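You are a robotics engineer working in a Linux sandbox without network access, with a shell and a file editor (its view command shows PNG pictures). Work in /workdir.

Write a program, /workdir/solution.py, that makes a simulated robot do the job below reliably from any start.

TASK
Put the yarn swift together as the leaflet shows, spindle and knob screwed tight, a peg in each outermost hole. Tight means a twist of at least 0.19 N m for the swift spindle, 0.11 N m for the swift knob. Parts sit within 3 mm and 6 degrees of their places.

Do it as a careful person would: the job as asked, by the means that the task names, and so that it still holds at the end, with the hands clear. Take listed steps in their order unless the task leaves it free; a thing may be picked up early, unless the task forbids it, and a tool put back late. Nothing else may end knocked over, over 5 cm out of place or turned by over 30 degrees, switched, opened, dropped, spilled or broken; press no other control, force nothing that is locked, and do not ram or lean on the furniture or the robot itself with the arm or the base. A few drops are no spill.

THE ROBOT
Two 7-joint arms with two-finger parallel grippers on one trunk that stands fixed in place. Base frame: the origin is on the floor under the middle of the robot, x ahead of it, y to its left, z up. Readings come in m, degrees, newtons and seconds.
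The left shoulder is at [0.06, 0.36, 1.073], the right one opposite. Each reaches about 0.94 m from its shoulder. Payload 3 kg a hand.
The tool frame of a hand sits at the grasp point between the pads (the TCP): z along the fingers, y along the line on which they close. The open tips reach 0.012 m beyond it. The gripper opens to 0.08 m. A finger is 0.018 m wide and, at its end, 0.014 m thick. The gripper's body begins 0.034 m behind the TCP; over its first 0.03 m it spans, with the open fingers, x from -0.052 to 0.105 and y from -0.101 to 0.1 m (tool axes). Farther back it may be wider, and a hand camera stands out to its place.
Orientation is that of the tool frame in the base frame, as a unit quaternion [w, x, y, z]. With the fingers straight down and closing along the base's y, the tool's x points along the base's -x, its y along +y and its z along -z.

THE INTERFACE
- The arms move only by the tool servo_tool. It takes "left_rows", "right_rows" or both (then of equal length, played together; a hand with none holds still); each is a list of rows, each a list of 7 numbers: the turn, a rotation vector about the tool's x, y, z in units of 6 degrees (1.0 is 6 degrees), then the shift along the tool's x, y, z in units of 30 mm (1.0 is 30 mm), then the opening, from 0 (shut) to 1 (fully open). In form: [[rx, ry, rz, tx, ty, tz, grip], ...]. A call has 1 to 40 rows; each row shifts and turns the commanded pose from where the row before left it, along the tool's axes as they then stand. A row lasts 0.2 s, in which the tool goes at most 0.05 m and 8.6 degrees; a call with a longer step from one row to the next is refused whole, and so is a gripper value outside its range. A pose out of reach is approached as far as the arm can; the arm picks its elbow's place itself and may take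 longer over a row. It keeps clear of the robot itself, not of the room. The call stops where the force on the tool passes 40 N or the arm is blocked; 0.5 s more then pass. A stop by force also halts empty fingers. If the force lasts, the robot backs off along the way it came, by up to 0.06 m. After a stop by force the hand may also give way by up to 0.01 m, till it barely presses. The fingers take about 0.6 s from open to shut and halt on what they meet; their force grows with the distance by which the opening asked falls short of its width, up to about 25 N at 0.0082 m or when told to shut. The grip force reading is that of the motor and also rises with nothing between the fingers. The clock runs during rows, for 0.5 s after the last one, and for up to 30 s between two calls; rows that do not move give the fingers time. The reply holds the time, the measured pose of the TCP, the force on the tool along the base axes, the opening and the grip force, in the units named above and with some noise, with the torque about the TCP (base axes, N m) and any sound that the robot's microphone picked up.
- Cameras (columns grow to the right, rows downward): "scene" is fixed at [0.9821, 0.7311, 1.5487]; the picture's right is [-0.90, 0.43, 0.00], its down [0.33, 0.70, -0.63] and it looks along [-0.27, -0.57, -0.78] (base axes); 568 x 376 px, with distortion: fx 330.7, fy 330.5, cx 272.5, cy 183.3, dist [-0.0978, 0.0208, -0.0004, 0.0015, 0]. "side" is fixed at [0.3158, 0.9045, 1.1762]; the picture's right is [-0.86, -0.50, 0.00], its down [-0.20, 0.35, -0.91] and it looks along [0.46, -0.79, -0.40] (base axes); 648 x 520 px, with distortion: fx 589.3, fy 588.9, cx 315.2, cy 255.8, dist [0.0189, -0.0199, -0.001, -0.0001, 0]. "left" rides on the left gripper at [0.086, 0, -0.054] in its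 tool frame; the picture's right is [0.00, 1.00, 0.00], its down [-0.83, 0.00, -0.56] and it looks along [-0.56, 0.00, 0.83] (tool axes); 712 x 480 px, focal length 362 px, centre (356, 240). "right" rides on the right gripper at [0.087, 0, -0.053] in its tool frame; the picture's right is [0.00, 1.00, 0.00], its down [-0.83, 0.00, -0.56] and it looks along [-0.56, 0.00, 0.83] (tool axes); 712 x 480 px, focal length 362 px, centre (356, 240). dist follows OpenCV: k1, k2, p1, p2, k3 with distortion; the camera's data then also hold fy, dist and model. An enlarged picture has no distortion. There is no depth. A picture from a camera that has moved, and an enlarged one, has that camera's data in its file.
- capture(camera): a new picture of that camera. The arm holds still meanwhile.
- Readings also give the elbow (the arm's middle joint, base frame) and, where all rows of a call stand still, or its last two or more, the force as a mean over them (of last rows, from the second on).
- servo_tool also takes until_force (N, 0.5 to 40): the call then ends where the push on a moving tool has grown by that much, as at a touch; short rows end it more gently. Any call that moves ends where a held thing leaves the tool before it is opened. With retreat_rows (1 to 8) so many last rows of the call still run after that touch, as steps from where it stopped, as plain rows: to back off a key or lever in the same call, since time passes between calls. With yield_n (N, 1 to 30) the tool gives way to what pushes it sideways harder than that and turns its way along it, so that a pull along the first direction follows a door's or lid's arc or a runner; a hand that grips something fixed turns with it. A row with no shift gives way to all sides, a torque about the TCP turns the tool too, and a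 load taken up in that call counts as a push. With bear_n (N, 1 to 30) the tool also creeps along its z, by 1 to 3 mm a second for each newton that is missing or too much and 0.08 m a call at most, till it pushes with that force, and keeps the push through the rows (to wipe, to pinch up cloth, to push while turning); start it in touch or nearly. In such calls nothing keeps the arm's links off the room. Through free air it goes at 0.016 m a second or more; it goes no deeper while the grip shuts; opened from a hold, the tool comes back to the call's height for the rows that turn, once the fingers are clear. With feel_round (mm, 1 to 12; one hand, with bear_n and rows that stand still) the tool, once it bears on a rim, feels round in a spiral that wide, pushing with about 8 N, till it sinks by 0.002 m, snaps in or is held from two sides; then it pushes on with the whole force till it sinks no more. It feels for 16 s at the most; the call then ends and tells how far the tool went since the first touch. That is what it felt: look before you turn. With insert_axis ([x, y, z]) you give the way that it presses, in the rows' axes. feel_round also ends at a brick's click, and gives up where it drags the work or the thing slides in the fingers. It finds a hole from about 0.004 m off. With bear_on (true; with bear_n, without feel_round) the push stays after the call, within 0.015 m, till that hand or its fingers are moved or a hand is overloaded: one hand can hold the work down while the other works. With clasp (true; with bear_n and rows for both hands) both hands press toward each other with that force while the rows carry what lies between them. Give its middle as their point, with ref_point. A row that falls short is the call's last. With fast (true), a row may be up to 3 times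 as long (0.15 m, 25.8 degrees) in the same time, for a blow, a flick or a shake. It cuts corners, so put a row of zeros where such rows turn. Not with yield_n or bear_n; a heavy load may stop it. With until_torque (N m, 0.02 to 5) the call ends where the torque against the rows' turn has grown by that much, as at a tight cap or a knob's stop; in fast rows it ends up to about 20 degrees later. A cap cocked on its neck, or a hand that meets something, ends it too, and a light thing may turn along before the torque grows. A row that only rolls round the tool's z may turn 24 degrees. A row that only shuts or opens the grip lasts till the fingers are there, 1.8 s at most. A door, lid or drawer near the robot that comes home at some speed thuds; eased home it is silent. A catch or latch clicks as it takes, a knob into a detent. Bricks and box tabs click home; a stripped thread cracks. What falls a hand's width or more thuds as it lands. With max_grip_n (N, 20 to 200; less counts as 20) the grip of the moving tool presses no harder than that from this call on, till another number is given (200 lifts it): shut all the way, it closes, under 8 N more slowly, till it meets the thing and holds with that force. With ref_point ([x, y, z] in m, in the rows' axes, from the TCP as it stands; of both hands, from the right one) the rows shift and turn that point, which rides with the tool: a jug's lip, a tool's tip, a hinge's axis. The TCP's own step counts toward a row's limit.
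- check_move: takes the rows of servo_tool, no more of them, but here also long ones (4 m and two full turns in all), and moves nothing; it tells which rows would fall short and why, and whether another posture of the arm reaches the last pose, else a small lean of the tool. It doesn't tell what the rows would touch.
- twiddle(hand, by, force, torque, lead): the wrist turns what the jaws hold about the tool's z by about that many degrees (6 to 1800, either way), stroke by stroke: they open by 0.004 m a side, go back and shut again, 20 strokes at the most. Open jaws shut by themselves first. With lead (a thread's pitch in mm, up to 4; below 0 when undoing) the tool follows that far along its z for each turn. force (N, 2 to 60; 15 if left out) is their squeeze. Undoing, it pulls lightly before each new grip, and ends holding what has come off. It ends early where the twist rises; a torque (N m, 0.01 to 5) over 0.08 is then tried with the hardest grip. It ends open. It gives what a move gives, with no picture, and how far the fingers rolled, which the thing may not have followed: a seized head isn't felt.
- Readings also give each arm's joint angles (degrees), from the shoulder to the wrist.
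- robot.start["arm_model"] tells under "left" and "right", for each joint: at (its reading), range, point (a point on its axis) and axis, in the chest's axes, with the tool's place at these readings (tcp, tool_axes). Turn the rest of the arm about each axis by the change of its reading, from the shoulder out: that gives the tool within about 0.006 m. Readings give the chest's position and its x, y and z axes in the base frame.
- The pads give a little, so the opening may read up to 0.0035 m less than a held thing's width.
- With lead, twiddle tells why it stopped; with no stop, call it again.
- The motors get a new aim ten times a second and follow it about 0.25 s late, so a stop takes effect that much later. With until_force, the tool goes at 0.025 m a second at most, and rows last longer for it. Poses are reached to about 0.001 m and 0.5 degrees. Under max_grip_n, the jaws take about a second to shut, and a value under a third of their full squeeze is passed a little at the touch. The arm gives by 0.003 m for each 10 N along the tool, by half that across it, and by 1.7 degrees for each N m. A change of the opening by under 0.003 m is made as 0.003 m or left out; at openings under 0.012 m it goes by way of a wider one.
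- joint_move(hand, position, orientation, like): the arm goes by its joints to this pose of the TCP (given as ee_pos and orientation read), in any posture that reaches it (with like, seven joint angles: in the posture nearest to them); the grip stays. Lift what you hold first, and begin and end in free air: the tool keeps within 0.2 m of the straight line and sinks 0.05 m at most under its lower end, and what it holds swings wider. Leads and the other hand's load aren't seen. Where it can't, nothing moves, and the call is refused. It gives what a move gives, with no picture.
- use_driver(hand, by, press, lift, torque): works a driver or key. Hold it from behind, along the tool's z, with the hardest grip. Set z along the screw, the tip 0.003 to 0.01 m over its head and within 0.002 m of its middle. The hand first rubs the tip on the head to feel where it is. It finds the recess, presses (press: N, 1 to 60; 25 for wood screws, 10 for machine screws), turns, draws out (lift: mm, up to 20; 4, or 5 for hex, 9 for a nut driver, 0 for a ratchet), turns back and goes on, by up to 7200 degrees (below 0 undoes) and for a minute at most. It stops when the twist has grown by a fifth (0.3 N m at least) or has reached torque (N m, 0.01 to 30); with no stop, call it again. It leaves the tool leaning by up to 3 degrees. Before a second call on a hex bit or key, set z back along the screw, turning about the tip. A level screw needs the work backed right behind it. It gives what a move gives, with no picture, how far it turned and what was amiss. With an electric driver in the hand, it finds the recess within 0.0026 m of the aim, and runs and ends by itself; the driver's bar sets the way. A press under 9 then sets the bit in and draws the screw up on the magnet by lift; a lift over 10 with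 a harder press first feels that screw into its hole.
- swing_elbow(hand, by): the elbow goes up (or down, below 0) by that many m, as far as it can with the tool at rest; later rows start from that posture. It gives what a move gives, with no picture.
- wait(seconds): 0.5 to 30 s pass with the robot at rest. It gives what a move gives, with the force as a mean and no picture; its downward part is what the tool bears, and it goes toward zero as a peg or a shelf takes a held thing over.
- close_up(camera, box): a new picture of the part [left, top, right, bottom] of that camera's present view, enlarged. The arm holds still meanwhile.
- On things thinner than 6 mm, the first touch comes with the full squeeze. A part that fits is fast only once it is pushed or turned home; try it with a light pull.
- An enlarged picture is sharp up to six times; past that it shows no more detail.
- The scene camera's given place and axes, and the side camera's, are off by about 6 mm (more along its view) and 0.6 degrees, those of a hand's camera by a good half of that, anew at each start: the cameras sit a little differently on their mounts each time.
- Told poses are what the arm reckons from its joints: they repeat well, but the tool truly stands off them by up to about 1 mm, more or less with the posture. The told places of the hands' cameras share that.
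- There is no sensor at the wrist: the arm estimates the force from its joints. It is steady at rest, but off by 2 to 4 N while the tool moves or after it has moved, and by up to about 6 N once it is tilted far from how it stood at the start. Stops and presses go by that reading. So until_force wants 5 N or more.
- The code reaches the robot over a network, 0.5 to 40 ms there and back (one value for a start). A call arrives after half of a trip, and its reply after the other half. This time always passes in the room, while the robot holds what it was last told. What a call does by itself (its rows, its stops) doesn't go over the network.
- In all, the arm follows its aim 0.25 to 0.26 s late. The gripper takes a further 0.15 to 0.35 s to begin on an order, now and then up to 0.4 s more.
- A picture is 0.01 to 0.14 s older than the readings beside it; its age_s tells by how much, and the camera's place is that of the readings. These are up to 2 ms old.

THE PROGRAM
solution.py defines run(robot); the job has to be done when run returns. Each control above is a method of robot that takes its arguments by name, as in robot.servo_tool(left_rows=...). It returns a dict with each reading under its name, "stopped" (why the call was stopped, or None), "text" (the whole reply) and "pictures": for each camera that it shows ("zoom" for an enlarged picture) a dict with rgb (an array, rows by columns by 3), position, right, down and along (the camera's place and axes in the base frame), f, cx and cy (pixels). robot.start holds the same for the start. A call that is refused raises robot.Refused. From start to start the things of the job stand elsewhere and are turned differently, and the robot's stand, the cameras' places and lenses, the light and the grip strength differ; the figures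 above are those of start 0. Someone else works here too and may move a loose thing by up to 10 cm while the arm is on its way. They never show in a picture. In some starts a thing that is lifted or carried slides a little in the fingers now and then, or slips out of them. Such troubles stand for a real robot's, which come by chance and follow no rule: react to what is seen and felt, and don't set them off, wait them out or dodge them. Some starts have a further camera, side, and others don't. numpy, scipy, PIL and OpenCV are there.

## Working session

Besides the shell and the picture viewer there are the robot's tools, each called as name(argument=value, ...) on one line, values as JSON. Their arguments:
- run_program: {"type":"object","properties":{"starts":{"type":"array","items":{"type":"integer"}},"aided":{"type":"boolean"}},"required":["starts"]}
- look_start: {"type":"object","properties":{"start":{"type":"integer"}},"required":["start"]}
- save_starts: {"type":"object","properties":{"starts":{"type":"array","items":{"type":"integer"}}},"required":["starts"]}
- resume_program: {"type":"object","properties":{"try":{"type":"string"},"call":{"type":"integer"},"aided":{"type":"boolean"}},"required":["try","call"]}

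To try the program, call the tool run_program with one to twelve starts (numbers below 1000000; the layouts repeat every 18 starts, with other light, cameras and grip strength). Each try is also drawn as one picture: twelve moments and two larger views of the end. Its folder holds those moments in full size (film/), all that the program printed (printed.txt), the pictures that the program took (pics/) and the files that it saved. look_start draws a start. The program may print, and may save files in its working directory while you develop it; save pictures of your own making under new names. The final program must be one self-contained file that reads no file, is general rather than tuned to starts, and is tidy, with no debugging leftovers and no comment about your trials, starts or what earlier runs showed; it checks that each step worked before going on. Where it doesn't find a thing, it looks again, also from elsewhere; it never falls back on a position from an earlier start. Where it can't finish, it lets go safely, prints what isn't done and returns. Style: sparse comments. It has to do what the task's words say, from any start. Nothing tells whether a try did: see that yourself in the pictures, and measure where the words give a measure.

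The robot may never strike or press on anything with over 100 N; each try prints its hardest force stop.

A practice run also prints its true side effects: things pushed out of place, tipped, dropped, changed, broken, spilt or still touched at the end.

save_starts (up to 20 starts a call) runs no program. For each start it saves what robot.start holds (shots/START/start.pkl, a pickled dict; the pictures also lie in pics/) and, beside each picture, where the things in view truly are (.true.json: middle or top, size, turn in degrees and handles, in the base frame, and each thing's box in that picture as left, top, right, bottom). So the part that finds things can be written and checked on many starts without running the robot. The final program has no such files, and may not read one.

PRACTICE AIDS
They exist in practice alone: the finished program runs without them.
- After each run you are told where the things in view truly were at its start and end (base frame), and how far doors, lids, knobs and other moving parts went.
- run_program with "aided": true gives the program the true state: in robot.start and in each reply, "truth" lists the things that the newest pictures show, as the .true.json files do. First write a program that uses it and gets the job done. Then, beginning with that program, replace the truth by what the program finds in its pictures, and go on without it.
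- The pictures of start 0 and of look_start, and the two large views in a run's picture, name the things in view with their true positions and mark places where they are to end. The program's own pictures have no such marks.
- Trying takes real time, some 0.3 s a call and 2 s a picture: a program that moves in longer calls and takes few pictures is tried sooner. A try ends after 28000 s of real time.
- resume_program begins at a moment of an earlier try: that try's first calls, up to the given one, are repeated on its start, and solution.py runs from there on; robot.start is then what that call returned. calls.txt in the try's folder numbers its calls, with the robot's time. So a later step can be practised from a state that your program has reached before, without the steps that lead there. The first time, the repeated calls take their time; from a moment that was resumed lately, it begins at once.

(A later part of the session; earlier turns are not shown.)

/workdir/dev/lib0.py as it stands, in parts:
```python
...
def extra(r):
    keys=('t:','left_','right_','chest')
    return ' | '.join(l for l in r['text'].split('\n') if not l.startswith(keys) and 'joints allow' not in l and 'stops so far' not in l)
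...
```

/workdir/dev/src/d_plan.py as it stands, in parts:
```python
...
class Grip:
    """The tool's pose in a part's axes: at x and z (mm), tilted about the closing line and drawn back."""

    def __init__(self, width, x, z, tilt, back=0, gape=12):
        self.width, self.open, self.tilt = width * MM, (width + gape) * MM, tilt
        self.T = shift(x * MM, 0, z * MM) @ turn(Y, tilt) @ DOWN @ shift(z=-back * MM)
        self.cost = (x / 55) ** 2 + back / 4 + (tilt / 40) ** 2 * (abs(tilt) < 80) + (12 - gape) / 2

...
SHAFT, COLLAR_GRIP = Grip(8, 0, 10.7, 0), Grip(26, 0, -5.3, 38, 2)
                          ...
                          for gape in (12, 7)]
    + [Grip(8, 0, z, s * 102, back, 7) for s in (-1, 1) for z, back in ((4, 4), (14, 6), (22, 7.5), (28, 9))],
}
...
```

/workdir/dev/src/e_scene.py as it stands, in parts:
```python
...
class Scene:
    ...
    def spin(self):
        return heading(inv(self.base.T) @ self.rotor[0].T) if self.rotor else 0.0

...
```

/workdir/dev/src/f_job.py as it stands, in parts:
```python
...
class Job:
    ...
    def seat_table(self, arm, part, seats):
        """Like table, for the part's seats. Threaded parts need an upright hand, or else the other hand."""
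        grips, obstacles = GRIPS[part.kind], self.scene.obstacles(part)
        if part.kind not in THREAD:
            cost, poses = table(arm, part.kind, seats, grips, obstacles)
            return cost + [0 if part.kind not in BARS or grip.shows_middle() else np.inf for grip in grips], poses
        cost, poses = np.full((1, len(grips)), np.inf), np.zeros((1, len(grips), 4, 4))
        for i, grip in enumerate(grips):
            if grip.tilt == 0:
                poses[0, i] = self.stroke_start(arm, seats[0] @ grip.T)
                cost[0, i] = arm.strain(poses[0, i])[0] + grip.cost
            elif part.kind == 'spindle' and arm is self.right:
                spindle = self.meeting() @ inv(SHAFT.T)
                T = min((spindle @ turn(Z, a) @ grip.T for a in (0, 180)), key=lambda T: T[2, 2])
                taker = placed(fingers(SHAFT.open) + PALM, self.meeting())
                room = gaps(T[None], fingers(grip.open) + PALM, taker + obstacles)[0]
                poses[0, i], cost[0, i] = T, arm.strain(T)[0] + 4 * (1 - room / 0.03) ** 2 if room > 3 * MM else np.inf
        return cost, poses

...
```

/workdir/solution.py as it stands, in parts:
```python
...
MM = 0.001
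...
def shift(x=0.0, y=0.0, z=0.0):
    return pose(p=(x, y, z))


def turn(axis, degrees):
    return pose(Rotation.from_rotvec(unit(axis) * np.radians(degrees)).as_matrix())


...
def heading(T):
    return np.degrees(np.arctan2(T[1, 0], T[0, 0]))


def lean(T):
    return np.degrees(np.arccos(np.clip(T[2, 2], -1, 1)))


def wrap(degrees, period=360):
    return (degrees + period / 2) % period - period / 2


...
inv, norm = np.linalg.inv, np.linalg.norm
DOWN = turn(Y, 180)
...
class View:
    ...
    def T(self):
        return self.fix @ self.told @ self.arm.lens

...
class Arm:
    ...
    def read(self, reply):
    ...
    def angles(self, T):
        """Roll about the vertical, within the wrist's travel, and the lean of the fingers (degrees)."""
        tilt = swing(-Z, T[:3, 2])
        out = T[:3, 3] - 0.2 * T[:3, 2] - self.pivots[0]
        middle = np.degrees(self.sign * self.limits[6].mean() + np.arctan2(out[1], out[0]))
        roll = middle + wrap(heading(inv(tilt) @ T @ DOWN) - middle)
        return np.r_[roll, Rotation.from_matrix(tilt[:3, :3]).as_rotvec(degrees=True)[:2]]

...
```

```bash
cd /workdir; python3 - <<'EOF'
p='dev/src/d_plan.py'; s=open(p).read()
s=s.replace("def __init__(self, width, x, z, tilt, back=0, gape=12):","def __init__(self, width, x, z, tilt, back=0, gape=12, roll=0):")
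s=s.replace("@ DOWN @ shift(z=-back * MM)","@ DOWN @ shift(z=-back * MM) @ turn(Z, roll)")
s=s.replace("for z, back in ((4, 4), (14, 6), (22, 7.5), (28, 9))],","for z, back in ((4, 4.5), (12, 6), (20, 8))]\n    + [Grip(13.3, 0, -15.3, 90, 17, 8, roll) for roll in (-90, 90)],")
open(p,'w').write(s)
p='dev/src/f_job.py'; s=open(p).read()
s=s.replace("elif part.kind == 'spindle' and arm is self.right:","elif part.kind == 'spindle' and arm is self.right and grip.width == COLLAR_GRIP.width:")
open(p,'w').write(s)
EOF
(python3 dev/t10.py 9 11 > /tmp/a.txt 2>&1 &  python3 dev/t10.py 12 15 > /tmp/b.txt 2>&1; wait); cat /tmp/a.txt /tmp/b.txt | sed 's/| peg.*peg/| peg../'
cat > dev/wrap.py <<'EOF'

# ======== development wrapper ========
import time as _time, pickle as _pickle, traceback as _tb, sys as _sys
np.set_printoptions(precision=1, suppress=True, linewidth=200)
_F = open('trace.txt', 'w')
def _log(*a): print(*a, file=_F, flush=True)
_NAMES = {'cross foot': 'foot', 'swift spindle': 'spindle', 'spacer ring': 'ring', 'swift knob': 'knob', 'swift base': 'base', 'yarn peg': 'peg'}
class Logged:
    def __init__(s, robot):
        s.r, s.start, s.Refused, s.n, s.t, s.truth, s.npic = robot, robot.start, robot.Refused, 0, 0, [], 0
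        s.rec = open('replies.pkl', 'wb'); _pickle.dump(robot.start, s.rec)
    def __getattr__(s, name):
        def call(**kw):
            r = getattr(s.r, name)(**kw); s.n += 1
            if r.get('truth'): s.truth = r['truth']
            slim = dict(r); slim['pictures'] = {k: {**p, 'rgb': cv2.imencode('.png', np.asarray(p['rgb'], np.uint8))[1]} for k, p in (r.get('pictures') or {}).items()}
            _pickle.dump((name, kw, slim), s.rec); s.rec.flush()
            o = f'   {s.n} {name[:7]}'; s.npic += len(slim['pictures'])
            for side in ('left', 'right'):
                if (side + '_rows' in kw or kw.get('hand') == side) and side + '_ee_pos' in r:
                    s.t = r['t']
                    o += f" {side[0].upper()}{len(kw.get(side + '_rows', []))} p{np.round(np.array(r[side + '_ee_pos']) * 1000, 1).tolist()} F{r[side + '_wrist_force']} M{r[side + '_moment']} w{r[side + '_grip_width'] * 1000:.1f}/{r[side + '_finger_force']} q{[round(v) for v in r[side + '_joint angles']]} t{r['t']}"
            o += ' ' + ' '.join(f'{k}={v}' for k, v in kw.items() if not k.endswith('_rows'))
            tail = [l for l in r['text'].split('\n') if not l.startswith(('t:', 'left_', 'right_', 'chest')) and 'stops so far' not in l and 'joints allow' not in l]
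            if name not in ('capture', 'close_up'): o += ' | ' + ' | '.join(tail)
            else: o += f' pic#{s.npic}'
            _log(o.replace(', ', ','))
            return r
        return call
_R = None
def _err(part):
    if part is None or part.T is None: return 'none'
    c = [np.array(t['centre']) for t in _R.truth if _NAMES.get(t['name'], t['name']) == part.kind]
    o = f'{part.kind}{part.p * 1000} h{heading(part.T):.1f} l{lean(part.T):.1f}'
    return o + (f' err{(part.p - min(c, key=lambda q: norm(q - part.p))) * 1000}' if c else '')
def _show(v):
    if isinstance(v, Part): return _err(v)
    if isinstance(v, Arm): return v.side + (f'<{_err(v.load)}>' if v.load else '')
    if isinstance(v, Move): return f"{v.arm.side} c{v.cost:.1f} grip{v.grip.T[:3, 3] * 1000} t{v.grip.tilt} roll{v.arm.angles(v.pick)[0]:.0f} seat={v.seat}"
    if isinstance(v, (float, np.floating)): return f'{v:.4g}'
    if isinstance(v, tuple): return '(' + ' '.join(map(_show, v)) + ')'
    if isinstance(v, Scene): return _err(v.base) + (f' spin{v.spin():.1f}' if v.base.T is not None else '')
    if isinstance(v, (str, int, bool)): return str(v)
    return ''
def _trace(owner, name, enter=False, extra=None):
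    f = getattr(owner, name) if owner else globals()[name]
    def g(*a, **k):
        t0 = _time.process_time()
        if enter: _log(f'>> {name} [{_R.n} t{_R.t}]', *map(_show, a))
        try: r = f(*a, **k)
        except Trouble as e:
            _log(f'!! {name}: {e}'); raise
        if not enter: _log(f'== {name}', *map(_show, a), '->', _show(r), extra(*a) if extra else '', f'cpu{_time.process_time() - t0:.1f}')
        return r
    if owner: setattr(owner, name, g)
    else: globals()[name] = g
for _n in ('survey', 'step', 'fetch', 'lay_down', 'hand_over', 'mate', 'screw', 'tighten', 'turn_rotor', 'finish', 'let_go', 'park'):
    if hasattr(Job, _n): _trace(Job, _n, True)
for _n in ('route', 'gauge', 'hindrance'): _trace(Job, _n)
for _n in ('refit', 'misfit', 'find'): _trace(Scene, _n)
_trace(Scene, 'refit_load', extra=lambda s, a, v: f'held{(a.held @ a.grasp.T)[:3, 3] * 1000}{Rotation.from_matrix((a.held @ a.grasp.T)[:3, :3]).as_rotvec(degrees=True)}')
_trace(None, 'calibrate')
_locate = locate
def locate(part, views, others, reach=6):
    r = _locate(part, views, others, reach)
    if _sys._getframe(1).f_code.co_name not in ('find_bar', 'find_small', 'find'): _log('== locate', _err(part), f'{r:.2f}')
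    return r
_run = run
def run(robot):
    global _R
    _R = Logged(robot); t0 = _time.time()
    try: _run(_R)
    except Exception:
        _log(_tb.format_exc()); print(_tb.format_exc()[-900:])
    print(f'calls {_R.n} pics {_R.npic} sim {_R.t} real {_time.time() - t0:.0f} cpu {_time.process_time():.0f}')
EOF
cat > dev/build.sh <<'EOF'
cd /workdir; cat dev/src/[a-y]_*.py > solution.py
if [ "$1" != clean ]; then cat dev/wrap.py "$@" >> solution.py; fi
python3 -m py_compile solution.py
EOF
cat > dev/lim.py <<'EOF'
_nt=[0]; _sv=Job.survey
def _survey(s):
    _nt[0]+=1
    if _nt[0]>2: raise RuntimeError('stop: too many troubles')
    return _sv(s)
Job.survey=_survey
EOF
sh dev/build.sh dev/lim.py
```

```text
9:  | foo R c5.9 x-90 t-25 r0>0 | spi R c19.3 x8 t102 r71 ASIDE[0.59 0.07] | spi R c4.5 x2 t102 r-0>-90 | rin L c4.4 x-0 t0 r0>0 | low L c3.9 x-36 t0 r3>-90 | upp L c3.6 x50 t0 r0>0 | kno L c1.4 x-0 t0 r0>80 | peg.. R c3.2 x0 t-25 r-0>0 8s
11:  | foo R c7.7 x-91 t-25 r0>0 | spi R c24.4 x17 t90 r-46 ASIDE[0.59 0.07] | spi R c4.5 x-2 t-102 r0>90 | rin L c4.4 x-0 t0 r0>0 | low L c2.6 x-36 t0 r0>-90 | upp L c3.6 x50 t0 r0>0 | kno L c1.4 x-0 t0 r0>80 | peg.. R c3.2 x0 t-25 r0>0 8s
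12:  | foo L c21.2 x-111 t-25 r-92 ASIDE[ 0.64 -0.03] | foo L c3.0 x50 t0 r-180>0 | spi R c8.3 x-2 t-102 r32>90 | rin L c4.5 x-0 t0 r-60>0 | low L c2.6 x-36 t0 r0>-90 | upp L c3.6 x50 t0 r-0>0 | kno L c1.4 x-0 t0 r0>80 | peg.. R c3.2 x0 t-25 r-0>0 7s
15:  | foo L c10.1 x-71 t-34 r0>0 | spi L c17.7 x8 t102 r-32 ASIDE[0.69 0.02] | spi R c4.5 x2 t102 r-0>-90 | rin L c4.4 x-0 t0 r0>0 | low L c3.2 x-36 t0 r-0>-90 | upp L c3.6 x50 t0 r0>0 | kno L c1.4 x-0 t0 r0>83 | peg.. R c3.3 x0 t-25 r15>0 9s
```

run_program(starts=[0,7,16], aided=true)

```text
start 0: the program ran to its end; ended at 395 s after 166 calls; force stops 12, the hardest at 55 N; side effects: swift board is still touched; swift spindle is still touched; picture: runs/024_start0/film.png
truly, at the start (base frame, m): cross foot middle [0.755, -0.077, 0.74], turned 0.0 degrees; spacer ring middle [0.578, 0.221, 0.739], turned 174.0 degrees; lower arm middle [0.755, 0.418, 0.738], turned 0.0 degrees; upper arm middle [0.755, 0.493, 0.738], turned 0.0 degrees; yarn peg middle [0.695, -0.162, 0.774], turned -90.0 degrees; yarn peg middle [0.755, -0.162, 0.774], turned -90.0 degrees; yarn peg middle [0.815, -0.162, 0.774], turned -90.0 degrees; yarn peg middle [0.875, -0.162, 0.774], turned -90.0 degrees; swift spindle middle [0.591, -0.085, 0.74], turned -132.0 degrees; swift knob middle [0.813, 0.012, 0.74], turned -22.0 degrees; swift base middle [0.755, 0.168, 0.74], turned -90.0 degrees; swift board middle [0.755, 0.168, 0.73], turned -90.0 degrees
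truly, at the end (base frame, m): cross foot middle [0.731, 0.176, 0.74], turned -1.0 degrees; spacer ring middle [0.578, 0.221, 0.739], turned 174.0 degrees; lower arm middle [0.755, 0.418, 0.738], turned 0.0 degrees; upper arm middle [0.755, 0.493, 0.738], turned 0.0 degrees; yarn peg middle [0.695, -0.162, 0.774], turned -90.0 degrees; yarn peg middle [0.755, -0.162, 0.774], turned -90.0 degrees; yarn peg middle [0.815, -0.162, 0.774], turned -90.0 degrees; yarn peg middle [0.875, -0.162, 0.774], turned -90.0 degrees; swift spindle middle [0.599, -0.085, 0.795], turned 29.0 degrees; swift knob middle [0.813, 0.012, 0.74], turned -22.0 degrees; swift board middle [0.755, 0.168, 0.73], turned -90.0 degrees; swift base middle [0.731, 0.176, 0.74], turned -91.0 degrees
Trying again: the spindle is not to be seen between the fingers.
Trying again: the left hand did not get where it was to go.
Trying again: the left hand did not get where it was to go.
Trying again: the left hand did not get where it was to go.
Trying again: the left hand did not get where it was to go.
Trying again: the left hand did not get where it was to go.
Trying again: the left hand did not get where it was to go.
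Trying again: the left hand did not get where it was to go.
Trying again: the left hand did not get where it was to go.
Trying again: the left hand did not get where it was to go.
Trying again: the left hand did not get where it was to go.
Trying again: the left hand did not get where it was to go.
Traceback (most recent call last):
  File "solution.py", line 1540, in run
    try: _run(_R)
         ~~~~^^^^
  File "solution.py", line 1465, in run
    job.let_go()
    ~~~~~~~~~~^^
  File "solution.py", line 1518, in g
    try: r = f(*a, **k)
             ~^^^^^^^^^
  File "solution.py", line 1439, in let_go
    self.lay_down(arm, arm.load.lay)
    ~~~~~~~~~~~~~^^^^^^^^^^^^^^^^^^^
  File "solution.py", line 1518, in g
    try: r = f(*a, **k)
             ~^^^^^^^^^
  File "solution.py", line 1188, in lay_down
    self.travel(arm, shift(z=0.03) @ place @ inv(arm.held))
    ~~~~~~~~~~~^^^^^^^^^^^^^^^^^^^^^^^^^^^^^^^^^^^^^^^^^^^^
  File "solution.py", line 1065, in travel
    raise Trouble(f'the {arm.side} hand did not get where it was to go')
<run_path>.Trouble: the left hand did not get where it was to go

calls 166 pics 40 sim 395.2 real 1115 cpu 34

start 7: the program ran to its end; ended at 412 s after 269 calls; force stops 0; side effects: none; picture: runs/024_start7/film.png
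truly, at the start (base frame, m): cross foot middle [0.713, -0.068, 0.74], turned 172.0 degrees; spacer ring middle [0.555, 0.253, 0.738], turned -99.0 degrees; lower arm middle [0.755, 0.418, 0.738], turned 0.0 degrees; upper arm middle [0.755, 0.493, 0.738], turned 0.0 degrees; yarn peg middle [0.695, -0.162, 0.774], turned -90.0 degrees; yarn peg middle [0.755, -0.162, 0.774], turned -90.0 degrees; yarn peg middle [0.815, -0.162, 0.774], turned -90.0 degrees; yarn peg middle [0.875, -0.162, 0.774], turned -90.0 degrees; swift spindle middle [0.595, -0.137, 0.74], turned -121.0 degrees; swift knob middle [0.692, 0.016, 0.74], turned 59.0 degrees; swift base middle [0.755, 0.168, 0.74], turned -90.0 degrees
truly, at the end (base frame, m): cross foot middle [0.752, 0.169, 0.74], turned 179.0 degrees; spacer ring middle [0.752, 0.17, 0.775], turned -42.0 degrees; lower arm middle [0.753, 0.169, 0.794], turned -91.0 degrees; upper arm middle [0.755, 0.493, 0.738], turned 0.0 degrees; yarn peg middle [0.695, -0.162, 0.774], turned -90.0 degrees; yarn peg middle [0.755, -0.162, 0.774], turned -90.0 degrees; yarn peg middle [0.815, -0.162, 0.774], turned -90.0 degrees; yarn peg middle [0.875, -0.162, 0.774], turned -90.0 degrees; swift spindle middle [0.752, 0.169, 0.773], turned 67.0 degrees; swift knob middle [0.692, 0.016, 0.74], turned 59.0 degrees; napkin middle [0.854, 0.655, 0.739], its own corners [[0.776, 0.746, 0.725], [0.782, 0.582, 0.725], [0.929, 0.57, 0.736], [0.922, 0.715, 0.725]], 35% lying open; white bin middle [0.852, 0.655, 0.74], turned -90.0 degrees; yellow t-shirt middle [1.046, 0.656, 0.731], its own corners (two of the hem, then the upper outer ends) [[1.155, 0.679, 0.733], [1.154, 0.611, 0.728], [1.075, 0.593, 0.729], [1.076, 0.72, 0.73]], the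 middle of its top edge [1.157, 0.66, 0.729], 28% lying open; swift base middle [0.752, 0.169, 0.74], turned -92.0 degrees; swift board middle [0.755, 0.168, 0.73], turned -90.0 degrees; swift leaflet middle [1.085, 0.24, 0.853], turned -85.0 degrees
Trying again: the upper arm is not where it was.
Trying again: the upper arm is not where it was.
Traceback (most recent call last):
  File "solution.py", line 1540, in run
    try: _run(_R)
         ~~~~^^^^
  File "solution.py", line 1455, in run
    job.survey()
    ~~~~~~~~~~^^
  File "solution.py", line 1547, in _survey
    if _nt[0]>2: raise RuntimeError('stop: too many troubles')
                 ^^^^^^^^^^^^^^^^^^^^^^^^^^^^^^^^^^^^^^^^^^^^^
RuntimeError: stop: too many troubles

calls 269 pics 63 sim 411.9 real 907 cpu 45

start 16: the program ran to its end; ended at 349 s after 160 calls; force stops 0; side effects: swift spindle is still touched; picture: runs/024_start16/film.png
truly, at the start (base frame, m): cross foot middle [0.704, -0.086, 0.74], turned -8.0 degrees; spacer ring middle [0.685, 0.124, 0.739], turned 82.0 degrees; lower arm middle [0.755, 0.418, 0.738], turned 0.0 degrees; upper arm middle [0.855, 0.481, 0.738], turned 5.0 degrees; yarn peg middle [0.695, -0.162, 0.774], turned -90.0 degrees; yarn peg middle [0.755, -0.162, 0.774], turned -90.0 degrees; yarn peg middle [0.815, -0.162, 0.774], turned -90.0 degrees; yarn peg middle [0.875, -0.162, 0.774], turned -90.0 degrees; swift spindle middle [0.635, -0.162, 0.767], turned -90.0 degrees; swift knob middle [0.635, -0.002, 0.74], turned -90.0 degrees; swift base middle [0.755, 0.168, 0.74], turned -90.0 degrees; swift board middle [0.755, 0.168, 0.73], turned -90.0 degrees
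truly, at the end (base frame, m): cross foot middle [0.719, 0.178, 0.74], turned 6.0 degrees; spacer ring middle [0.605, 0.067, 0.739], turned 81.0 degrees; lower arm middle [0.755, 0.418, 0.738], turned 0.0 degrees; upper arm middle [0.855, 0.481, 0.738], turned 5.0 degrees; yarn peg middle [0.695, -0.162, 0.774], turned -90.0 degrees; yarn peg middle [0.755, -0.162, 0.774], turned -90.0 degrees; yarn peg middle [0.815, -0.162, 0.774], turned -90.0 degrees; yarn peg middle [0.875, -0.162, 0.774], turned -90.0 degrees; swift spindle middle [0.629, -0.158, 0.805], turned 73.0 degrees; swift knob middle [0.635, -0.002, 0.74], turned -90.0 degrees; swift board middle [0.755, 0.168, 0.73], turned -90.0 degrees; swift base middle [0.719, 0.178, 0.74], turned -85.0 degrees
Trying again: the swift is not where it was.
Trying again: the left hand did not get where it was to go.
Trying again: the left hand did not get where it was to go.
Trying again: the left hand did not get where it was to go.
Trying again: the left hand did not get where it was to go.
Trying again: the left hand did not get where it was to go.
Trying again: the left hand did not get where it was to go.
Trying again: the left hand did not get where it was to go.
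Trying again: the left hand did not get where it was to go.
Trying again: the left hand did not get where it was to go.
Trying again: the left hand did not get where it was to go.
Trying again: the left hand did not get where it was to go.
Traceback (most recent call last):
  File "solution.py", line 1540, in run
    try: _run(_R)
         ~~~~^^^^
  File "solution.py", line 1465, in run
    job.let_go()
    ~~~~~~~~~~^^
  File "solution.py", line 1518, in g
    try: r = f(*a, **k)
             ~^^^^^^^^^
  File "solution.py", line 1439, in let_go
    self.lay_down(arm, arm.load.lay)
    ~~~~~~~~~~~~~^^^^^^^^^^^^^^^^^^^
  File "solution.py", line 1518, in g
    try: r = f(*a, **k)
             ~^^^^^^^^^
  File "solution.py", line 1188, in lay_down
    self.travel(arm, shift(z=0.03) @ place @ inv(arm.held))
    ~~~~~~~~~~~^^^^^^^^^^^^^^^^^^^^^^^^^^^^^^^^^^^^^^^^^^^^
  File "solution.py", line 1065, in travel
    raise Trouble(f'the {arm.side} hand did not get where it was to go')
<run_path>.Trouble: the left hand did not get where it was to go

calls 160 pics 34 sim 349.4 real 993 cpu 34
```

```bash
cd /workdir; cut -c1-215 runs/024_start0/trace.txt | sed -n 1,175p
```

```text
>> let_go [0 t0] 
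>> survey [0 t0] 
   1 servo_t R8 p[470.2,-440.0,1029.5] F[0.6,1.2,-0.5] M[-0.18,0.0,0.03] w80.1/0.0 q[-4,-20,-6,146,-3,53,-9] t2.4  | 
   2 servo_t L5 p[590.0,330.6,1060.4] F[-0.3,-0.3,-1.4] M[0.06,-0.1,-0.04] w80.1/0.1 q[3,-2,0,123,0,59,3] t3.9  | 
   3 servo_t L2 p[590.2,330.3,1060.1] F[-0.3,-0.4,-1.6] M[0.07,-0.11,-0.02] w80.1/0.1 q[3,-2,0,123,0,59,3] t4.9  | 
   4 servo_t L1 p[590.1,330.3,1060.2] F[-0.1,-0.4,-1.7] M[0.07,-0.09,-0.02] w80.1/0.0 q[3,-2,0,123,0,59,3] t5.6  | 
   5 capture camera=left pic#1
== calibrate  -> 0.9257  cpu0.4
   6 servo_t L14 p[729.6,459.9,1019.5] F[0.0,-0.5,0.1] M[-0.07,-0.01,-0.06] w80.1/0.1 q[-10,25,1,91,-1,64,-98] t9.4  | 
   7 servo_t L2 p[729.6,459.7,1019.8] F[0.0,-0.8,0.3] M[-0.03,0.0,-0.07] w80.1/0.0 q[-10,25,1,91,-1,64,-98] t10.4  | 
   8 servo_t L1 p[729.6,459.7,1019.8] F[-0.1,-0.7,0.3] M[-0.05,0.0,-0.07] w80.1/0.1 q[-10,25,1,91,-1,64,-98] t11.1  | 
   9 capture camera=left pic#2
== calibrate  -> 0.9297  cpu0.3
   10 servo_t L14 p[470.0,440.8,1028.6] F[-0.1,-0.6,1.0] M[0.06,-0.03,-0.04] w80.1/0.1 q[-10,-20,-1,146,-1,53,-11] t14.9  | 
   11 servo_t R13 p[587.9,-28.9,1059.5] F[-0.1,-1.5,0.5] M[0.06,-0.04,0.17] w80.1/0.0 q[16,14,18,102,-5,64,35] t18.0  | 
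   12 servo_t R2 p[588.6,-29.4,1059.6] F[-0.2,-1.6,0.3] M[-0.02,-0.06,0.19] w80.1/0.0 q[16,14,18,102,-5,64,35] t19.0  | 
   13 servo_t R1 p[588.6,-29.4,1059.6] F[-0.1,-1.6,0.3] M[-0.03,-0.03,0.22] w80.1/0.0 q[16,14,18,102,-5,64,35] t19.8  | 
   14 capture camera=right pic#3
== calibrate  -> 0.9055  cpu0.4
   15 servo_t R14 p[729.8,-190.2,1019.1] F[1.7,1.7,0.5] M[-0.09,0.25,0.21] w80.1/0.2 q[-3,29,21,87,-11,66,-70] t23.5  | 
   16 servo_t R2 p[729.8,-189.6,1019.6] F[1.2,1.4,0.1] M[-0.18,0.08,0.22] w80.1/0.1 q[-3,29,21,87,-11,66,-69] t24.5  | 
   17 servo_t R1 p[729.8,-189.6,1019.6] F[1.3,1.5,0.0] M[-0.19,0.08,0.23] w80.1/0.0 q[-3,29,21,87,-11,66,-69] t25.2  | 
   18 capture camera=right pic#4
== calibrate  -> 0.94  cpu0.3
== find base[755.2 167.  740.5] h89.9 l0.0 spin0.0 base[755.2 167.  740.5] h89.9 l0.0  ->   cpu1.6
== find base[755.2 167.  740. ] h89.9 l0.0 spin0.0 foot[755.1 -78.3 740.1] h-0.1 l0.1 err[ 0.1 -1.3  0.1]  ->   cpu1.5
== find base[755.2 167.  740. ] h89.9 l0.0 spin0.0 lower arm[755.6 416.9 738.7] h-0.1 l0.0 err[ 0.6 -1.1  0.7]  ->   cpu2.1
== find base[755.2 167.  740. ] h89.9 l0.0 spin0.0 upper arm[755.8 491.9 738.8] h-0.1 l0.0 err[ 0.8 -1.1  0.8]  ->   cpu1.7
== find base[755.2 167.  740. ] h89.9 l0.0 spin0.0 peg[ 875.  -163.1  774.9] h-0.1 l0.9 err[-0.  -1.1  0.9]  ->   cpu1.9
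== find base[755.2 167.  740. ] h89.9 l0.0 spin0.0 peg[ 815.1 -162.8  774.6] h-0.1 l0.5 err[ 0.1 -0.8  0.6]  ->   cpu1.8
== find base[755.2 167.  740. ] h89.9 l0.0 spin0.0 peg[ 755.  -162.6  774.4] h-0.1 l0.4 err[ 0.  -0.6  0.4]  ->   cpu1.6
== find base[755.2 167.  740. ] h89.9 l0.0 spin0.0 peg[ 694.9 -162.6  774.7] h-0.1 l0.3 err[-0.1 -0.6  0.7]  ->   cpu1.2
== find base[755.2 167.  740. ] h89.9 l0.0 spin0.0 spindle[591.1 -86.3 739.7] h51.3 l102.8 err[ 0.1 -1.3 -0.3]  ->   cpu1.2
== find base[755.2 167.  740. ] h89.9 l0.0 spin0.0 ring[578.3 220.5 740.2] h0.0 l0.0 err[ 0.3 -0.5  1.2]  ->   cpu0.9
== find base[755.2 167.  740. ] h89.9 l0.0 spin0.0 knob[813.5  10.6 740.5] h0.1 l0.0 err[ 0.5 -1.4  0.5]  ->   cpu0.6
>> step [18 t25.2] 
== hindrance  foot[755.1 -78.3 740.1] h-0.1 l0.1 err[ 0.1 -1.3  0.1] ->   cpu0.1
>> fetch [18 t25.2]  foot[755.1 -78.3 740.1] h-0.1 l0.1 err[ 0.1 -1.3  0.1] 
== route  foot[755.1 -78.3 740.1] h-0.1 l0.1 err[ 0.1 -1.3  0.1]  False -> left c5.9 grip[-90.    0.    5.5] t-25 roll-0 seat=True  cpu0.2
   19 servo_t R14 p[470.1,-440.2,1028.6] F[0.9,1.1,-0.1] M[-0.09,0.04,0.16] w80.1/0.1 q[-19,-20,8,146,3,54,-14] t46.4  | 
   20 servo_t L17 p[665.9,-78.5,803.1] F[-0.9,-2.2,-0.4] M[0.05,-0.2,-0.09] w52.0/0.1 q[35,49,2,90,-40,24,70] t51.7  | 
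   21 servo_t L1 p[665.3,-79.6,803.8] F[-1.6,-1.2,-0.6] M[0.04,-0.15,-0.05] w52.0/0.1 q[35,49,2,90,-40,24,70] t53.2  | 
   22 capture camera=left pic#5
== locate foot[755.8 -76.9 739.3] h0.0 l0.0 err[ 0.8  0.1 -0.7] 0.91
== route  foot[755.8 -76.9 739.3] h0.0 l0.0 err[ 0.8  0.1 -0.7]  False -> left c4.9 grip[-90.    0.    5.5] t-25 roll0 seat=True  cpu0.2
   23 servo_t L2 p[665.8,-76.5,774.6] F[-1.7,-0.6,0.6] M[-0.01,-0.19,-0.08] w52.0/0.1 q[35,53,1,88,-40,23,70] t54.7  | 
   24 servo_t L6 p[666.2,-77.2,752.1] F[-0.5,-0.8,-0.8] M[0.07,0.01,0.03] w52.0/0.1 q[36,56,0,87,-40,22,71] t56.5 until_force=8 | 
   25 servo_t L2 p[665.7,-77.5,744.9] F[-0.4,-1.3,-0.3] M[0.09,-0.07,0.18] w52.0/0.0 q[37,57,-1,86,-41,21,73] t57.4 until_force=8 | 
   26 servo_t L2 p[665.6,-77.3,744.9] F[-1.1,-0.6,-0.5] M[-0.09,-0.28,0.28] w39.8/25.3 q[37,57,-2,86,-41,21,73] t58.8  | 
   27 servo_t L4 p[665.8,-76.8,799.8] F[-2.2,-1.4,-3.4] M[0.01,-0.25,0.0] w39.8/25.0 q[36,50,1,90,-39,24,70] t60.1  | 
>> mate [27 t60.1]  left<foot[756.  -76.7 794.5] h0.0 l0.3 err[1.  0.3 0.5]> 
   28 servo_t L12 p[664.8,166.4,792.3] F[-0.4,-0.3,-2.4] M[-0.02,-0.08,-0.2] w39.8/25.0 q[20,38,-8,117,-50,2,65] t63.1  | 
   29 servo_t L1 p[664.7,166.2,792.1] F[-0.5,-0.7,-2.7] M[0.0,-0.05,-0.17] w39.8/25.2 q[20,38,-8,117,-50,2,65] t63.8  | 
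   30 capture camera=left pic#6
   31 close_u camera=left box=[236,305,480,469] pic#7
== refit_load base[755.2 167.  740. ] h89.9 l0.0 err[ 0.2 -1.   0. ] spin0.0 left<foot[754.5 165.9 785.7] h-0.1 l1.3 err[ 0.5 -0.1  2.7]>  -> 0.9549 held[-0.4 -0.  -0.9][ 0.   1.2 -0.1] cpu0.7
== refit base[756.  167.7 739.4] h90.2 l0.1 err[ 1.  -0.3 -0.6] spin0.0  -> 0.986  cpu0.1
   32 servo_t L2 p[666.5,167.9,778.3] F[-1.2,-1.5,-1.2] M[0.15,0.0,0.09] w39.8/24.9 q[25,40,-14,116,-52,-2,69] t65.7  | 
   33 servo_t L2 p[665.8,167.3,773.1] F[-1.2,-1.8,-0.6] M[0.11,0.05,0.1] w39.8/25.6 q[26,41,-14,116,-52,-2,70] t66.6  | 
   34 servo_t L1 p[665.8,167.3,773.2] F[-1.2,-1.8,-0.6] M[0.11,0.06,0.1] w39.8/24.4 q[26,41,-14,116,-52,-2,70] t67.4  | 
   35 capture camera=left pic#8
   36 close_u camera=left box=[266,342,449,465] pic#9
== refit_load base[756.  167.7 739.4] h90.2 l0.1 err[ 1.  -0.3 -0.6] spin0.0 left<foot[755.9 168.2 768.8] h0.5 l0.4 err[0.9 0.2 2.8]>  -> 0.9745 held[-0.6 -0.  -0.9][ 0.   1.2 -0.1] cpu0.5
== refit base[755.8 167.9 739.5] h90.0 l0.1 err[ 0.8 -0.1 -0.5] spin0.0  -> 0.9861  cpu0.1
   37 servo_t L1 p[665.4,167.8,771.3] F[-0.8,-0.9,-1.2] M[-0.02,0.01,-0.05] w39.8/25.2 q[26,41,-14,116,-52,-2,69] t68.9  | 
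   38 servo_t L1 p[666.0,168.2,768.6] F[-0.6,-1.7,-0.7] M[0.13,0.17,-0.04] w39.8/25.3 q[26,42,-15,116,-52,-3,70] t69.7  | 
   39 servo_t L1 p[665.4,168.3,768.9] F[-0.4,-3.2,-2.4] M[0.31,0.16,0.01] w39.8/24.9 q[27,42,-15,116,-52,-3,70] t70.4  | 
   40 servo_t L18 p[666.7,167.9,745.3] F[-1.1,0.0,0.8] M[0.06,-0.33,0.21] w39.8/24.9 q[29,46,-18,114,-51,-5,72] t74.8 until_force=6 | stopped in row 18 (left hand): the force on the tool changed by as much as was as
   41 servo_t L1 p[666.0,168.3,745.2] F[1.8,-1.5,0.2] M[0.09,-0.01,-0.01] w39.8/25.7 q[29,46,-18,114,-51,-6,72] t75.5  | 
   42 capture camera=left pic#10
   43 close_u camera=left box=[269,360,447,480] pic#11
== refit_load base[755.8 167.9 739.5] h90.0 l0.1 err[ 0.8 -0.1 -0.5] spin0.0 left<foot[756.4 168.1 738.1] h-0.1 l0.7 err[ 1.4  0.1 -1.9]>  -> 0.9465 held[-0.2 -0.   0.6][ 0.   2.1 -0.2] cpu0.7
== refit base[756.  168.9 739.6] h89.4 l0.2 err[ 1.   0.9 -0.4] spin0.0  -> 0.9003  cpu0.1
== misfit base[756.  168.9 739.6] h89.4 l0.2 err[ 1.   0.9 -0.4] spin0.0 foot[756.4 168.1 738.1] h-0.1 l0.7 err[ 1.4  0.1 -1.9] -> (0.0008957 -0.001487 1.077)  cpu0.0
   44 servo_t L2 p[666.2,168.2,745.1] F[-1.1,-0.9,-0.6] M[-0.02,-0.09,-0.03] w52.0/0.0 q[29,46,-18,114,-51,-5,71] t77.8  | 
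   45 servo_t L4 p[666.6,168.4,799.6] F[0.4,-1.5,-1.2] M[0.07,-0.14,-0.1] w52.0/0.0 q[23,37,-11,118,-50,1,66] t79.1  | 
   46 servo_t L1 p[666.7,168.1,799.6] F[-0.1,-2.0,-0.7] M[0.11,-0.12,-0.09] w52.0/0.0 q[23,37,-11,118,-50,1,66] t79.9  | 
   47 capture camera=left pic#12
   48 close_u camera=left box=[240,219,479,380] pic#13
== refit base[756.5 168.1 739.5] h90.0 l0.2 err[ 1.5  0.1 -0.5] spin0.0  -> 0.9573  cpu0.3
== misfit base[756.5 168.1 739.5] h90.0 l0.2 err[ 1.5  0.1 -0.5] spin0.0 foot[756.7 168.2 739.4] h0.1 l0.2 err[ 1.7  0.2 -0.6] -> (0.0002665 -9.907e-05 0.2849)  cpu0.0
== gauge  left foot[756.7 168.2 739.4] h0.1 l0.2 err[ 1.7  0.2 -0.6] 2 -> (0.0002665 -9.907e-05 0.2849)  cpu0.6
>> step [48 t79.9] 
== hindrance  spindle[591.1 -86.3 739.7] h51.3 l102.8 err[-0.9 -0.3 -0.3] ->   cpu0.0
>> fetch [48 t79.9]  spindle[591.1 -86.3 739.7] h51.3 l102.8 err[-0.9 -0.3 -0.3] 
== route  spindle[591.1 -86.3 739.7] h51.3 l102.8 err[-0.9 -0.3 -0.3]  False -> right c4.9 grip[  2.    0.  -15.7] t102 roll47 seat=True  cpu0.1
   49 servo_t L13 p[470.9,440.2,1029.6] F[0.6,-1.5,0.1] M[0.19,0.03,-0.08] w52.0/0.1 q[-26,-20,15,146,6,54,-16] t83.9  | 
   50 servo_t R14 p[600.7,-75.9,800.2] F[-0.2,1.3,0.0] M[-0.13,0.02,0.15] w38.0/0.1 q[9,36,19,113,-19,33,-7] t88.6  | 
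   51 servo_t R1 p[600.6,-75.9,800.2] F[-0.1,1.2,-0.1] M[-0.13,0.03,0.14] w38.0/0.0 q[9,36,19,113,-19,33,-7] t90.1  | 
   52 capture camera=right pic#14
== locate spindle[593.8 -85.8 738.1] h28.8 l104.5 err[ 1.8  0.2 -1.9] 0.67
== route  spindle[593.8 -85.8 738.1] h28.8 l104.5 err[ 1.8  0.2 -1.9]  False -> right c4.4 grip[  2.    0.  -15.7] t102 roll45 seat=True  cpu0.1
   53 servo_t R2 p[603.7,-75.1,774.4] F[-0.3,-0.2,1.2] M[-0.06,-0.03,0.12] w38.0/0.2 q[10,39,17,113,-21,28,-4] t91.5  | 
   54 servo_t R6 p[604.9,-75.1,751.4] F[0.1,0.3,1.9] M[-0.09,0.17,0.24] w38.0/0.0 q[11,42,15,111,-22,27,-3] t93.3 until_force=8 | 
   55 servo_t R2 p[604.2,-75.6,743.4] F[-0.5,0.0,0.6] M[-0.02,-0.05,0.2] w38.0/0.0 q[11,44,15,111,-22,26,-4] t94.2 until_force=8 | 
   56 servo_t R2 p[604.0,-75.5,743.7] F[-0.2,0.1,0.6] M[-0.09,-0.02,-0.02] w25.2/25.2 q[11,44,15,111,-21,26,-3] t95.6  | 
   57 servo_t R4 p[603.3,-75.3,799.3] F[-0.3,1.1,-2.0] M[-0.1,0.0,0.04] w25.2/25.4 q[9,36,18,114,-19,31,-5] t96.9  | 
>> hand_over [57 t96.9]  right c4.4 grip[  2.    0.  -15.7] t102 roll45 seat=True
   58 servo_t R24 p[635.6,73.1,861.9] F[0.1,0.0,-0.8] M[0.36,0.05,0.04] w25.2/25.3 q[9,44,29,100,43,26,80] t102.4  | 
   59 servo_t R1 p[635.8,72.9,861.5] F[0.6,-0.4,-0.5] M[0.34,0.06,0.13] w25.2/25.4 q[9,44,29,100,43,26,80] t103.2  | 
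   60 capture camera=right pic#15
   61 close_u camera=right box=[132,181,559,469] pic#16
== refit_load base[756.5 168.1 740. ] h90.0 l0.0 err[1.5 0.1 0. ] spin0.0 right<spindle[635.7  86.7 868.3] h-79.3 l58.6 err[ 0.7 -0.3 -0.7]>  -> 0.7522 held[-0.3  0.2 -0.7][5.2 1.4 0.8] cpu0.5
   62 servo_t R2 p[634.6,73.6,862.5] F[0.7,0.1,-1.1] M[0.21,0.06,0.05] w25.2/25.0 q[10,43,28,100,42,26,82] t104.8  | 
   63 servo_t R2 p[635.9,73.7,862.3] F[0.1,0.1,-0.6] M[0.1,0.07,0.0] w25.2/24.7 q[10,43,27,100,42,27,82] t105.7  | 
   64 servo_t L21 p[635.9,237.5,909.2] F[-1.9,-3.0,-2.8] M[-0.24,-0.06,0.33] w29.9/0.0 q[-21,28,20,116,62,62,-136] t110.9  | 
   65 servo_t L3 p[635.8,140.1,898.6] F[-1.4,-2.7,-1.2] M[-0.07,-0.04,0.23] w29.9/0.0 q[-14,30,25,115,67,53,-134] t112.0  | 
   66 servo_t L8 p[635.1,105.8,878.8] F[-2.6,-2.9,-3.2] M[-0.23,0.1,0.44] w29.9/0.1 q[-12,34,26,114,69,48,-135] t114.2 until_force=8 | 
   67 servo_t L3 p[636.4,97.2,874.4] F[-1.4,-2.4,-2.8] M[-0.25,-0.03,0.18] w29.9/0.1 q[-11,35,27,113,69,48,-135] t115.3 until_force=8 | 
   68 servo_t L2 p[635.9,97.1,874.2] F[-4.4,-3.1,-2.2] M[-0.12,-0.02,0.19] w7.8/24.6 q[-11,35,27,113,69,48,-135] t116.7  | 
   69 servo_t R2 p[636.1,73.8,862.3] F[-0.9,-0.3,-0.9] M[0.31,0.02,0.01] w50.2/0.0 q[10,43,27,100,42,26,82] t118.0  | 
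   70 servo_t R2 p[635.7,28.5,915.0] F[0.7,2.5,0.0] M[0.15,0.21,0.0] w50.2/0.1 q[5,34,27,106,43,32,82] t119.0  | 
   71 servo_t R19 p[471.5,-440.0,1030.7] F[0.9,1.5,-1.0] M[-0.24,0.16,0.13] w50.2/0.0 q[-21,-20,10,146,4,54,-14] t123.3  | 
>> mate [71 t123.3]  left<spindle[635.9  87.6 868.7] h-79.1 l60.1 err[-0.1 -0.4 -0.3]> 
   72 servo_t L31 p[757.2,168.0,825.3] F[-1.2,-1.1,0.8] M[0.07,-0.26,-0.04] w7.8/25.0 q[38,53,-30,81,29,53,80] t130.1  | 
   73 servo_t L1 p[757.2,168.1,825.4] F[-1.0,-1.3,0.7] M[0.09,-0.24,-0.03] w7.8/24.3 q[38,53,-30,81,29,53,80] t130.9  | 
   74 capture camera=left pic#17
   75 close_u camera=left box=[226,218,494,398] pic#18
== refit_load base[756.5 168.1 740. ] h90.0 l0.0 err[1.5 0.1 0. ] spin0.0 left<spindle[757.2 167.8 816.2] h84.9 l2.9 err[ 0.2 -0.2  1.2]>  -> 0.8315 held[ 0.9 -0.1 -1.5][ 0.  -2.9 -5.6] cpu0.5
== refit base[755.5 168.7 738.5] h90.0 l0.1 err[ 0.5  0.7 -1.5] spin0.0  -> 0.9142  cpu0.1
   76 servo_t L2 p[755.3,168.8,809.2] F[-0.3,-2.2,-0.8] M[0.21,-0.06,-0.07] w7.8/24.8 q[36,54,-27,82,32,52,77] t132.6  | 
   77 servo_t L2 p[756.0,169.8,804.5] F[-1.2,-0.8,1.0] M[-0.05,-0.24,0.09] w7.8/25.0 q[36,54,-27,82,32,51,77] t133.6  | 
   78 servo_t L1 p[756.0,169.7,804.3] F[-1.2,-0.8,1.1] M[-0.03,-0.24,0.08] w7.8/25.2 q[36,54,-27,82,32,51,77] t134.3  | 
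   79 capture camera=left pic#19
   80 close_u camera=left box=[246,250,474,404] pic#20
== refit_load base[755.5 168.7 738.5] h90.0 l0.1 err[ 0.5  0.7 -1.5] spin0.0 left<spindle[755.9 168.8 795.2] h85.0 l0.6 err[-0.1 -1.2  1.2]>  -> 0.8081 held[ 1.1 -0.  -1.6][ 0.2 -3.1 -5.7] cpu0.4
== refit base[755.9 169.  738.3] h89.9 l0.3 err[ 0.9  1.  -1.7] spin0.0  -> 0.9241  cpu0.1
   81 servo_t L1 p[755.6,169.6,801.9] F[-1.3,0.1,-1.0] M[-0.01,-0.18,0.03] w7.8/24.9 q[35,54,-27,81,32,51,77] t135.8  | 
   82 servo_t L1 p[756.3,169.9,800.2] F[-0.6,-2.6,-0.6] M[0.21,-0.03,0.02] w7.8/25.1 q[35,55,-27,81,32,51,77] t136.5  | 
   83 servo_t L1 p[755.9,169.6,798.7] F[-1.6,-1.7,-0.1] M[0.16,-0.1,0.05] w7.8/25.1 q[35,55,-27,81,32,51,77] t137.3  | 
   84 servo_t L10 p[756.0,170.0,787.9] F[-0.4,-1.7,-1.0] M[0.16,-0.15,0.1] w7.8/25.2 q[35,56,-26,81,32,50,77] t139.6 until_force=6 | stopped in row 9 (left hand): the force on the tool changed by as much as was aske
   85 servo_t L2 p[756.4,169.9,787.0] F[-6.2,-1.4,8.8] M[0.07,-0.09,-0.01] w7.8/25.0 q[34,56,-25,80,31,50,77] t156.8 bear_n=8 feel_round=2 | the left tool went since the first touch: [0.0003,0.0002,-0.0004]
   86 servo_t L2 p[756.4,170.1,787.0] F[-3.2,-1.9,-0.7] M[0.18,-0.38,-0.02] w7.8/24.5 q[34,56,-25,81,31,50,78] t158.1 until_force=6 | stopped in row 2 (left hand): the force on the tool changed by as much as was ask
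   87 servo_t L2 p[756.7,168.6,786.7] F[0.8,5.5,7.5] M[-0.13,-0.01,0.04] w7.8/25.0 q[33,56,-24,81,30,49,79] t175.2 bear_n=8 feel_round=2 | the left tool went since the first touch: [0.0004,-0.0015,-0.0004]
   88 servo_t L2 p[756.7,168.6,786.7] F[-0.1,5.1,12.6] M[0.04,0.05,-0.06] w7.8/25.4 q[33,56,-24,81,30,50,78] t176.2 until_force=6 | 
   89 servo_t L1 p[756.7,168.6,786.7] F[-0.2,4.9,12.5] M[0.09,0.03,-0.08] w7.8/24.8 q[33,56,-24,81,30,50,78] t176.9  | 
   90 capture camera=left pic#21
   91 close_u camera=left box=[238,264,494,437] pic#22
== refit_load base[755.9 169.  738.3] h89.9 l0.3 err[-1.1  0.  -1.7] spin0.0 left<spindle[756.6 167.9 778.6] h85.4 l3.7 err[-0.4 -1.1  1.6]>  -> 0.9515 held[ 1.5  0.  -2.5][ 0.2 -6.5 -6. ] cpu0.5
== refit base[758.  170.3 738.3] h90.1 l0.4 err[ 1.   1.3 -1.7] spin0.0  -> 0.9487  cpu0.1
== misfit base[758.  170.3 738.3] h90.1 l0.4 err[ 1.   1.3 -1.7] spin0.0 spindle[756.6 167.9 778.6] h85.4 l3.7 err[-0.4 -1.1  1.6] -> (0.002514 0.006939 3.295)  cpu0.0
   92 servo_t L2 p[755.4,166.1,808.7] F[0.1,-0.8,-1.6] M[-0.02,0.0,-0.09] w7.8/24.7 q[34,53,-24,82,29,51,79] t178.6  | 
   93 servo_t L1 p[755.5,166.1,808.7] F[-0.3,-1.2,-0.8] M[0.04,0.01,-0.06] w7.8/24.7 q[34,53,-24,82,29,51,79] t179.3  | 
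   94 capture camera=left pic#23
   95 close_u camera=left box=[246,256,476,410] pic#24
== refit_load base[758.  170.3 738.3] h90.1 l0.4 err[ 3.   3.3 -1.7] spin0.0 left<spindle[755.3 165.3 800.7] h85.0 l3.6 err[-0.7 -0.7  0.7]>  -> 0.8445 held[ 1.6  0.  -2.6][ 0.1 -6.4 -5.9] cpu0.4
== refit base[755.7 168.3 738.5] h90.3 l0.2 err[ 0.7  1.3 -1.5] spin0.0  -> 0.9365  cpu0.1
   96 servo_t L1 p[755.7,169.3,808.2] F[0.4,-3.5,-0.1] M[0.4,0.08,0.04] w7.8/24.9 q[31,52,-22,82,31,51,76] t181.5  | 
   97 servo_t L2 p[756.1,170.1,803.7] F[-1.4,-2.1,0.7] M[0.12,-0.12,0.07] w7.8/24.7 q[31,53,-22,82,31,51,76] t183.2  | 
   98 servo_t L1 p[756.0,170.1,803.7] F[-1.4,-2.2,0.6] M[0.13,-0.13,0.08] w7.8/24.9 q[31,53,-22,82,31,51,76] t184.0  | 
   99 capture camera=left pic#25
   100 close_u camera=left box=[247,257,475,411] pic#26
== refit_load base[755.7 168.3 738.5] h90.3 l0.2 err[ 0.7  1.3 -1.5] spin0.0 left<spindle[755.8 168.9 795.7] h85.1 l0.2 err[-0.2 -1.1  1.7]>  -> 0.8413 held[ 1.6 -0.  -2.6][ 0.2 -6.4 -6. ] cpu0.4
== refit base[755.6 168.5 738.4] h90.3 l0.3 err[ 0.6  1.5 -1.6] spin0.0  -> 0.9303  cpu0.1
   101 servo_t L2 p[756.2,169.4,800.2] F[-0.3,-0.9,0.5] M[0.04,-0.01,0.2] w7.8/25.0 q[31,53,-22,82,31,51,76] t185.6  | 
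   102 servo_t L1 p[755.3,169.3,799.9] F[1.6,-1.1,0.8] M[-0.02,0.18,0.01] w7.8/25.1 q[31,53,-22,82,31,50,76] t186.3  | 
   103 servo_t L1 p[755.7,169.8,797.9] F[-1.6,-1.4,0.5] M[0.02,-0.19,0.08] w7.8/24.8 q[31,54,-22,82,31,50,76] t187.1  | 
   104 servo_t L10 p[755.8,169.2,786.5] F[-2.2,-1.0,0.6] M[-0.01,-0.28,0.17] w7.8/25.2 q[31,55,-22,81,31,50,76] t189.8 until_force=6 | stopped in row 10 (left hand): the force on the tool changed by as much as was a
   105 servo_t L2 p[754.1,172.5,785.9] F[-0.3,-2.6,8.1] M[-0.13,-0.1,-0.08] w7.8/24.7 q[30,54,-21,82,31,48,76] t206.9 bear_n=8 feel_round=3 | the left tool went since the first touch: [-0.0017,0.0034,-0.0008]
   106 servo_t L2 p[753.7,172.9,785.9] F[-0.9,-2.8,0.2] M[0.03,-0.31,-0.12] w7.8/25.0 q[30,54,-21,82,31,48,77] t208.2 until_force=6 | stopped in row 2 (left hand): the force on the tool changed by as much as was ask
   107 servo_t L2 p[749.3,171.5,785.3] F[2.7,-0.2,7.7] M[0.12,-0.23,0.03] w7.8/25.0 q[30,53,-20,84,30,47,77] t225.3 bear_n=8 feel_round=3 | the left tool went since the first touch: [-0.0043,-0.0013,-0.0005]
   108 servo_t L2 p[749.7,171.5,785.1] F[1.9,1.4,9.3] M[0.01,-0.08,0.04] w7.8/24.6 q[30,54,-20,83,30,48,77] t226.3 until_force=6 | 
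   109 servo_t L1 p[749.7,171.5,785.1] F[1.7,1.4,9.3] M[0.0,-0.09,0.03] w7.8/25.0 q[30,54,-20,83,30,48,77] t227.0  | 
   110 capture camera=left pic#27
   111 close_u camera=left box=[221,270,472,440] pic#28
== refit_load base[755.6 168.5 738.4] h90.3 l0.3 err[ 5.6 -2.5 -1.6] spin0.0 left<spindle[749.5 170.2 778.6] h85.7 l3.5 err[-0.5 -0.8  1.6]>  -> 0.9703 held[ 2.4 -0.  -3.9][ 0.5 -9.7 -5.9] cpu0.4
== refit base[750.9 172.3 738.3] h92.4 l0.3 err[ 0.9  1.3 -1.7] spin0.0  -> 0.9478  cpu0.1
== misfit base[750.9 172.3 738.3] h92.4 l0.3 err[ 0.9  1.3 -1.7] spin0.0 spindle[749.5 170.2 778.6] h85.7 l3.5 err[-0.5 -0.8  1.6] -> (0.002353 0.007015 3.176)  cpu0.0
   112 servo_t L2 p[747.0,170.2,806.5] F[-1.3,0.0,-1.1] M[-0.09,-0.2,0.05] w7.8/24.8 q[30,51,-20,84,29,50,77] t228.6  | 
   113 servo_t L1 p[747.1,170.1,806.8] F[-0.8,-0.8,-0.1] M[0.04,-0.07,0.03] w7.8/25.0 q[30,51,-20,84,29,50,77] t229.4  | 
   114 capture camera=left pic#29
   115 close_u camera=left box=[243,263,473,417] pic#30
== refit_load base[750.9 172.3 738.3] h92.4 l0.3 err[ 3.9  2.3 -1.7] spin0.0 left<spindle[746.8 168.6 800.5] h85.7 l3.7 err[-0.2 -1.4  1.5]>  -> 0.878 held[ 2.7 -0.  -4.1][  0.6 -10.1  -5.9] cpu0.4
== refit base[747.8 170.4 738.4] h92.3 l0.1 err[ 0.8  0.4 -1.6] spin0.0  -> 0.9314  cpu0.1
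   116 servo_t L1 p[748.1,172.3,805.7] F[-0.4,-1.2,-0.2] M[0.14,-0.23,0.02] w7.8/25.2 q[28,50,-18,85,32,50,74] t231.0  | 
```

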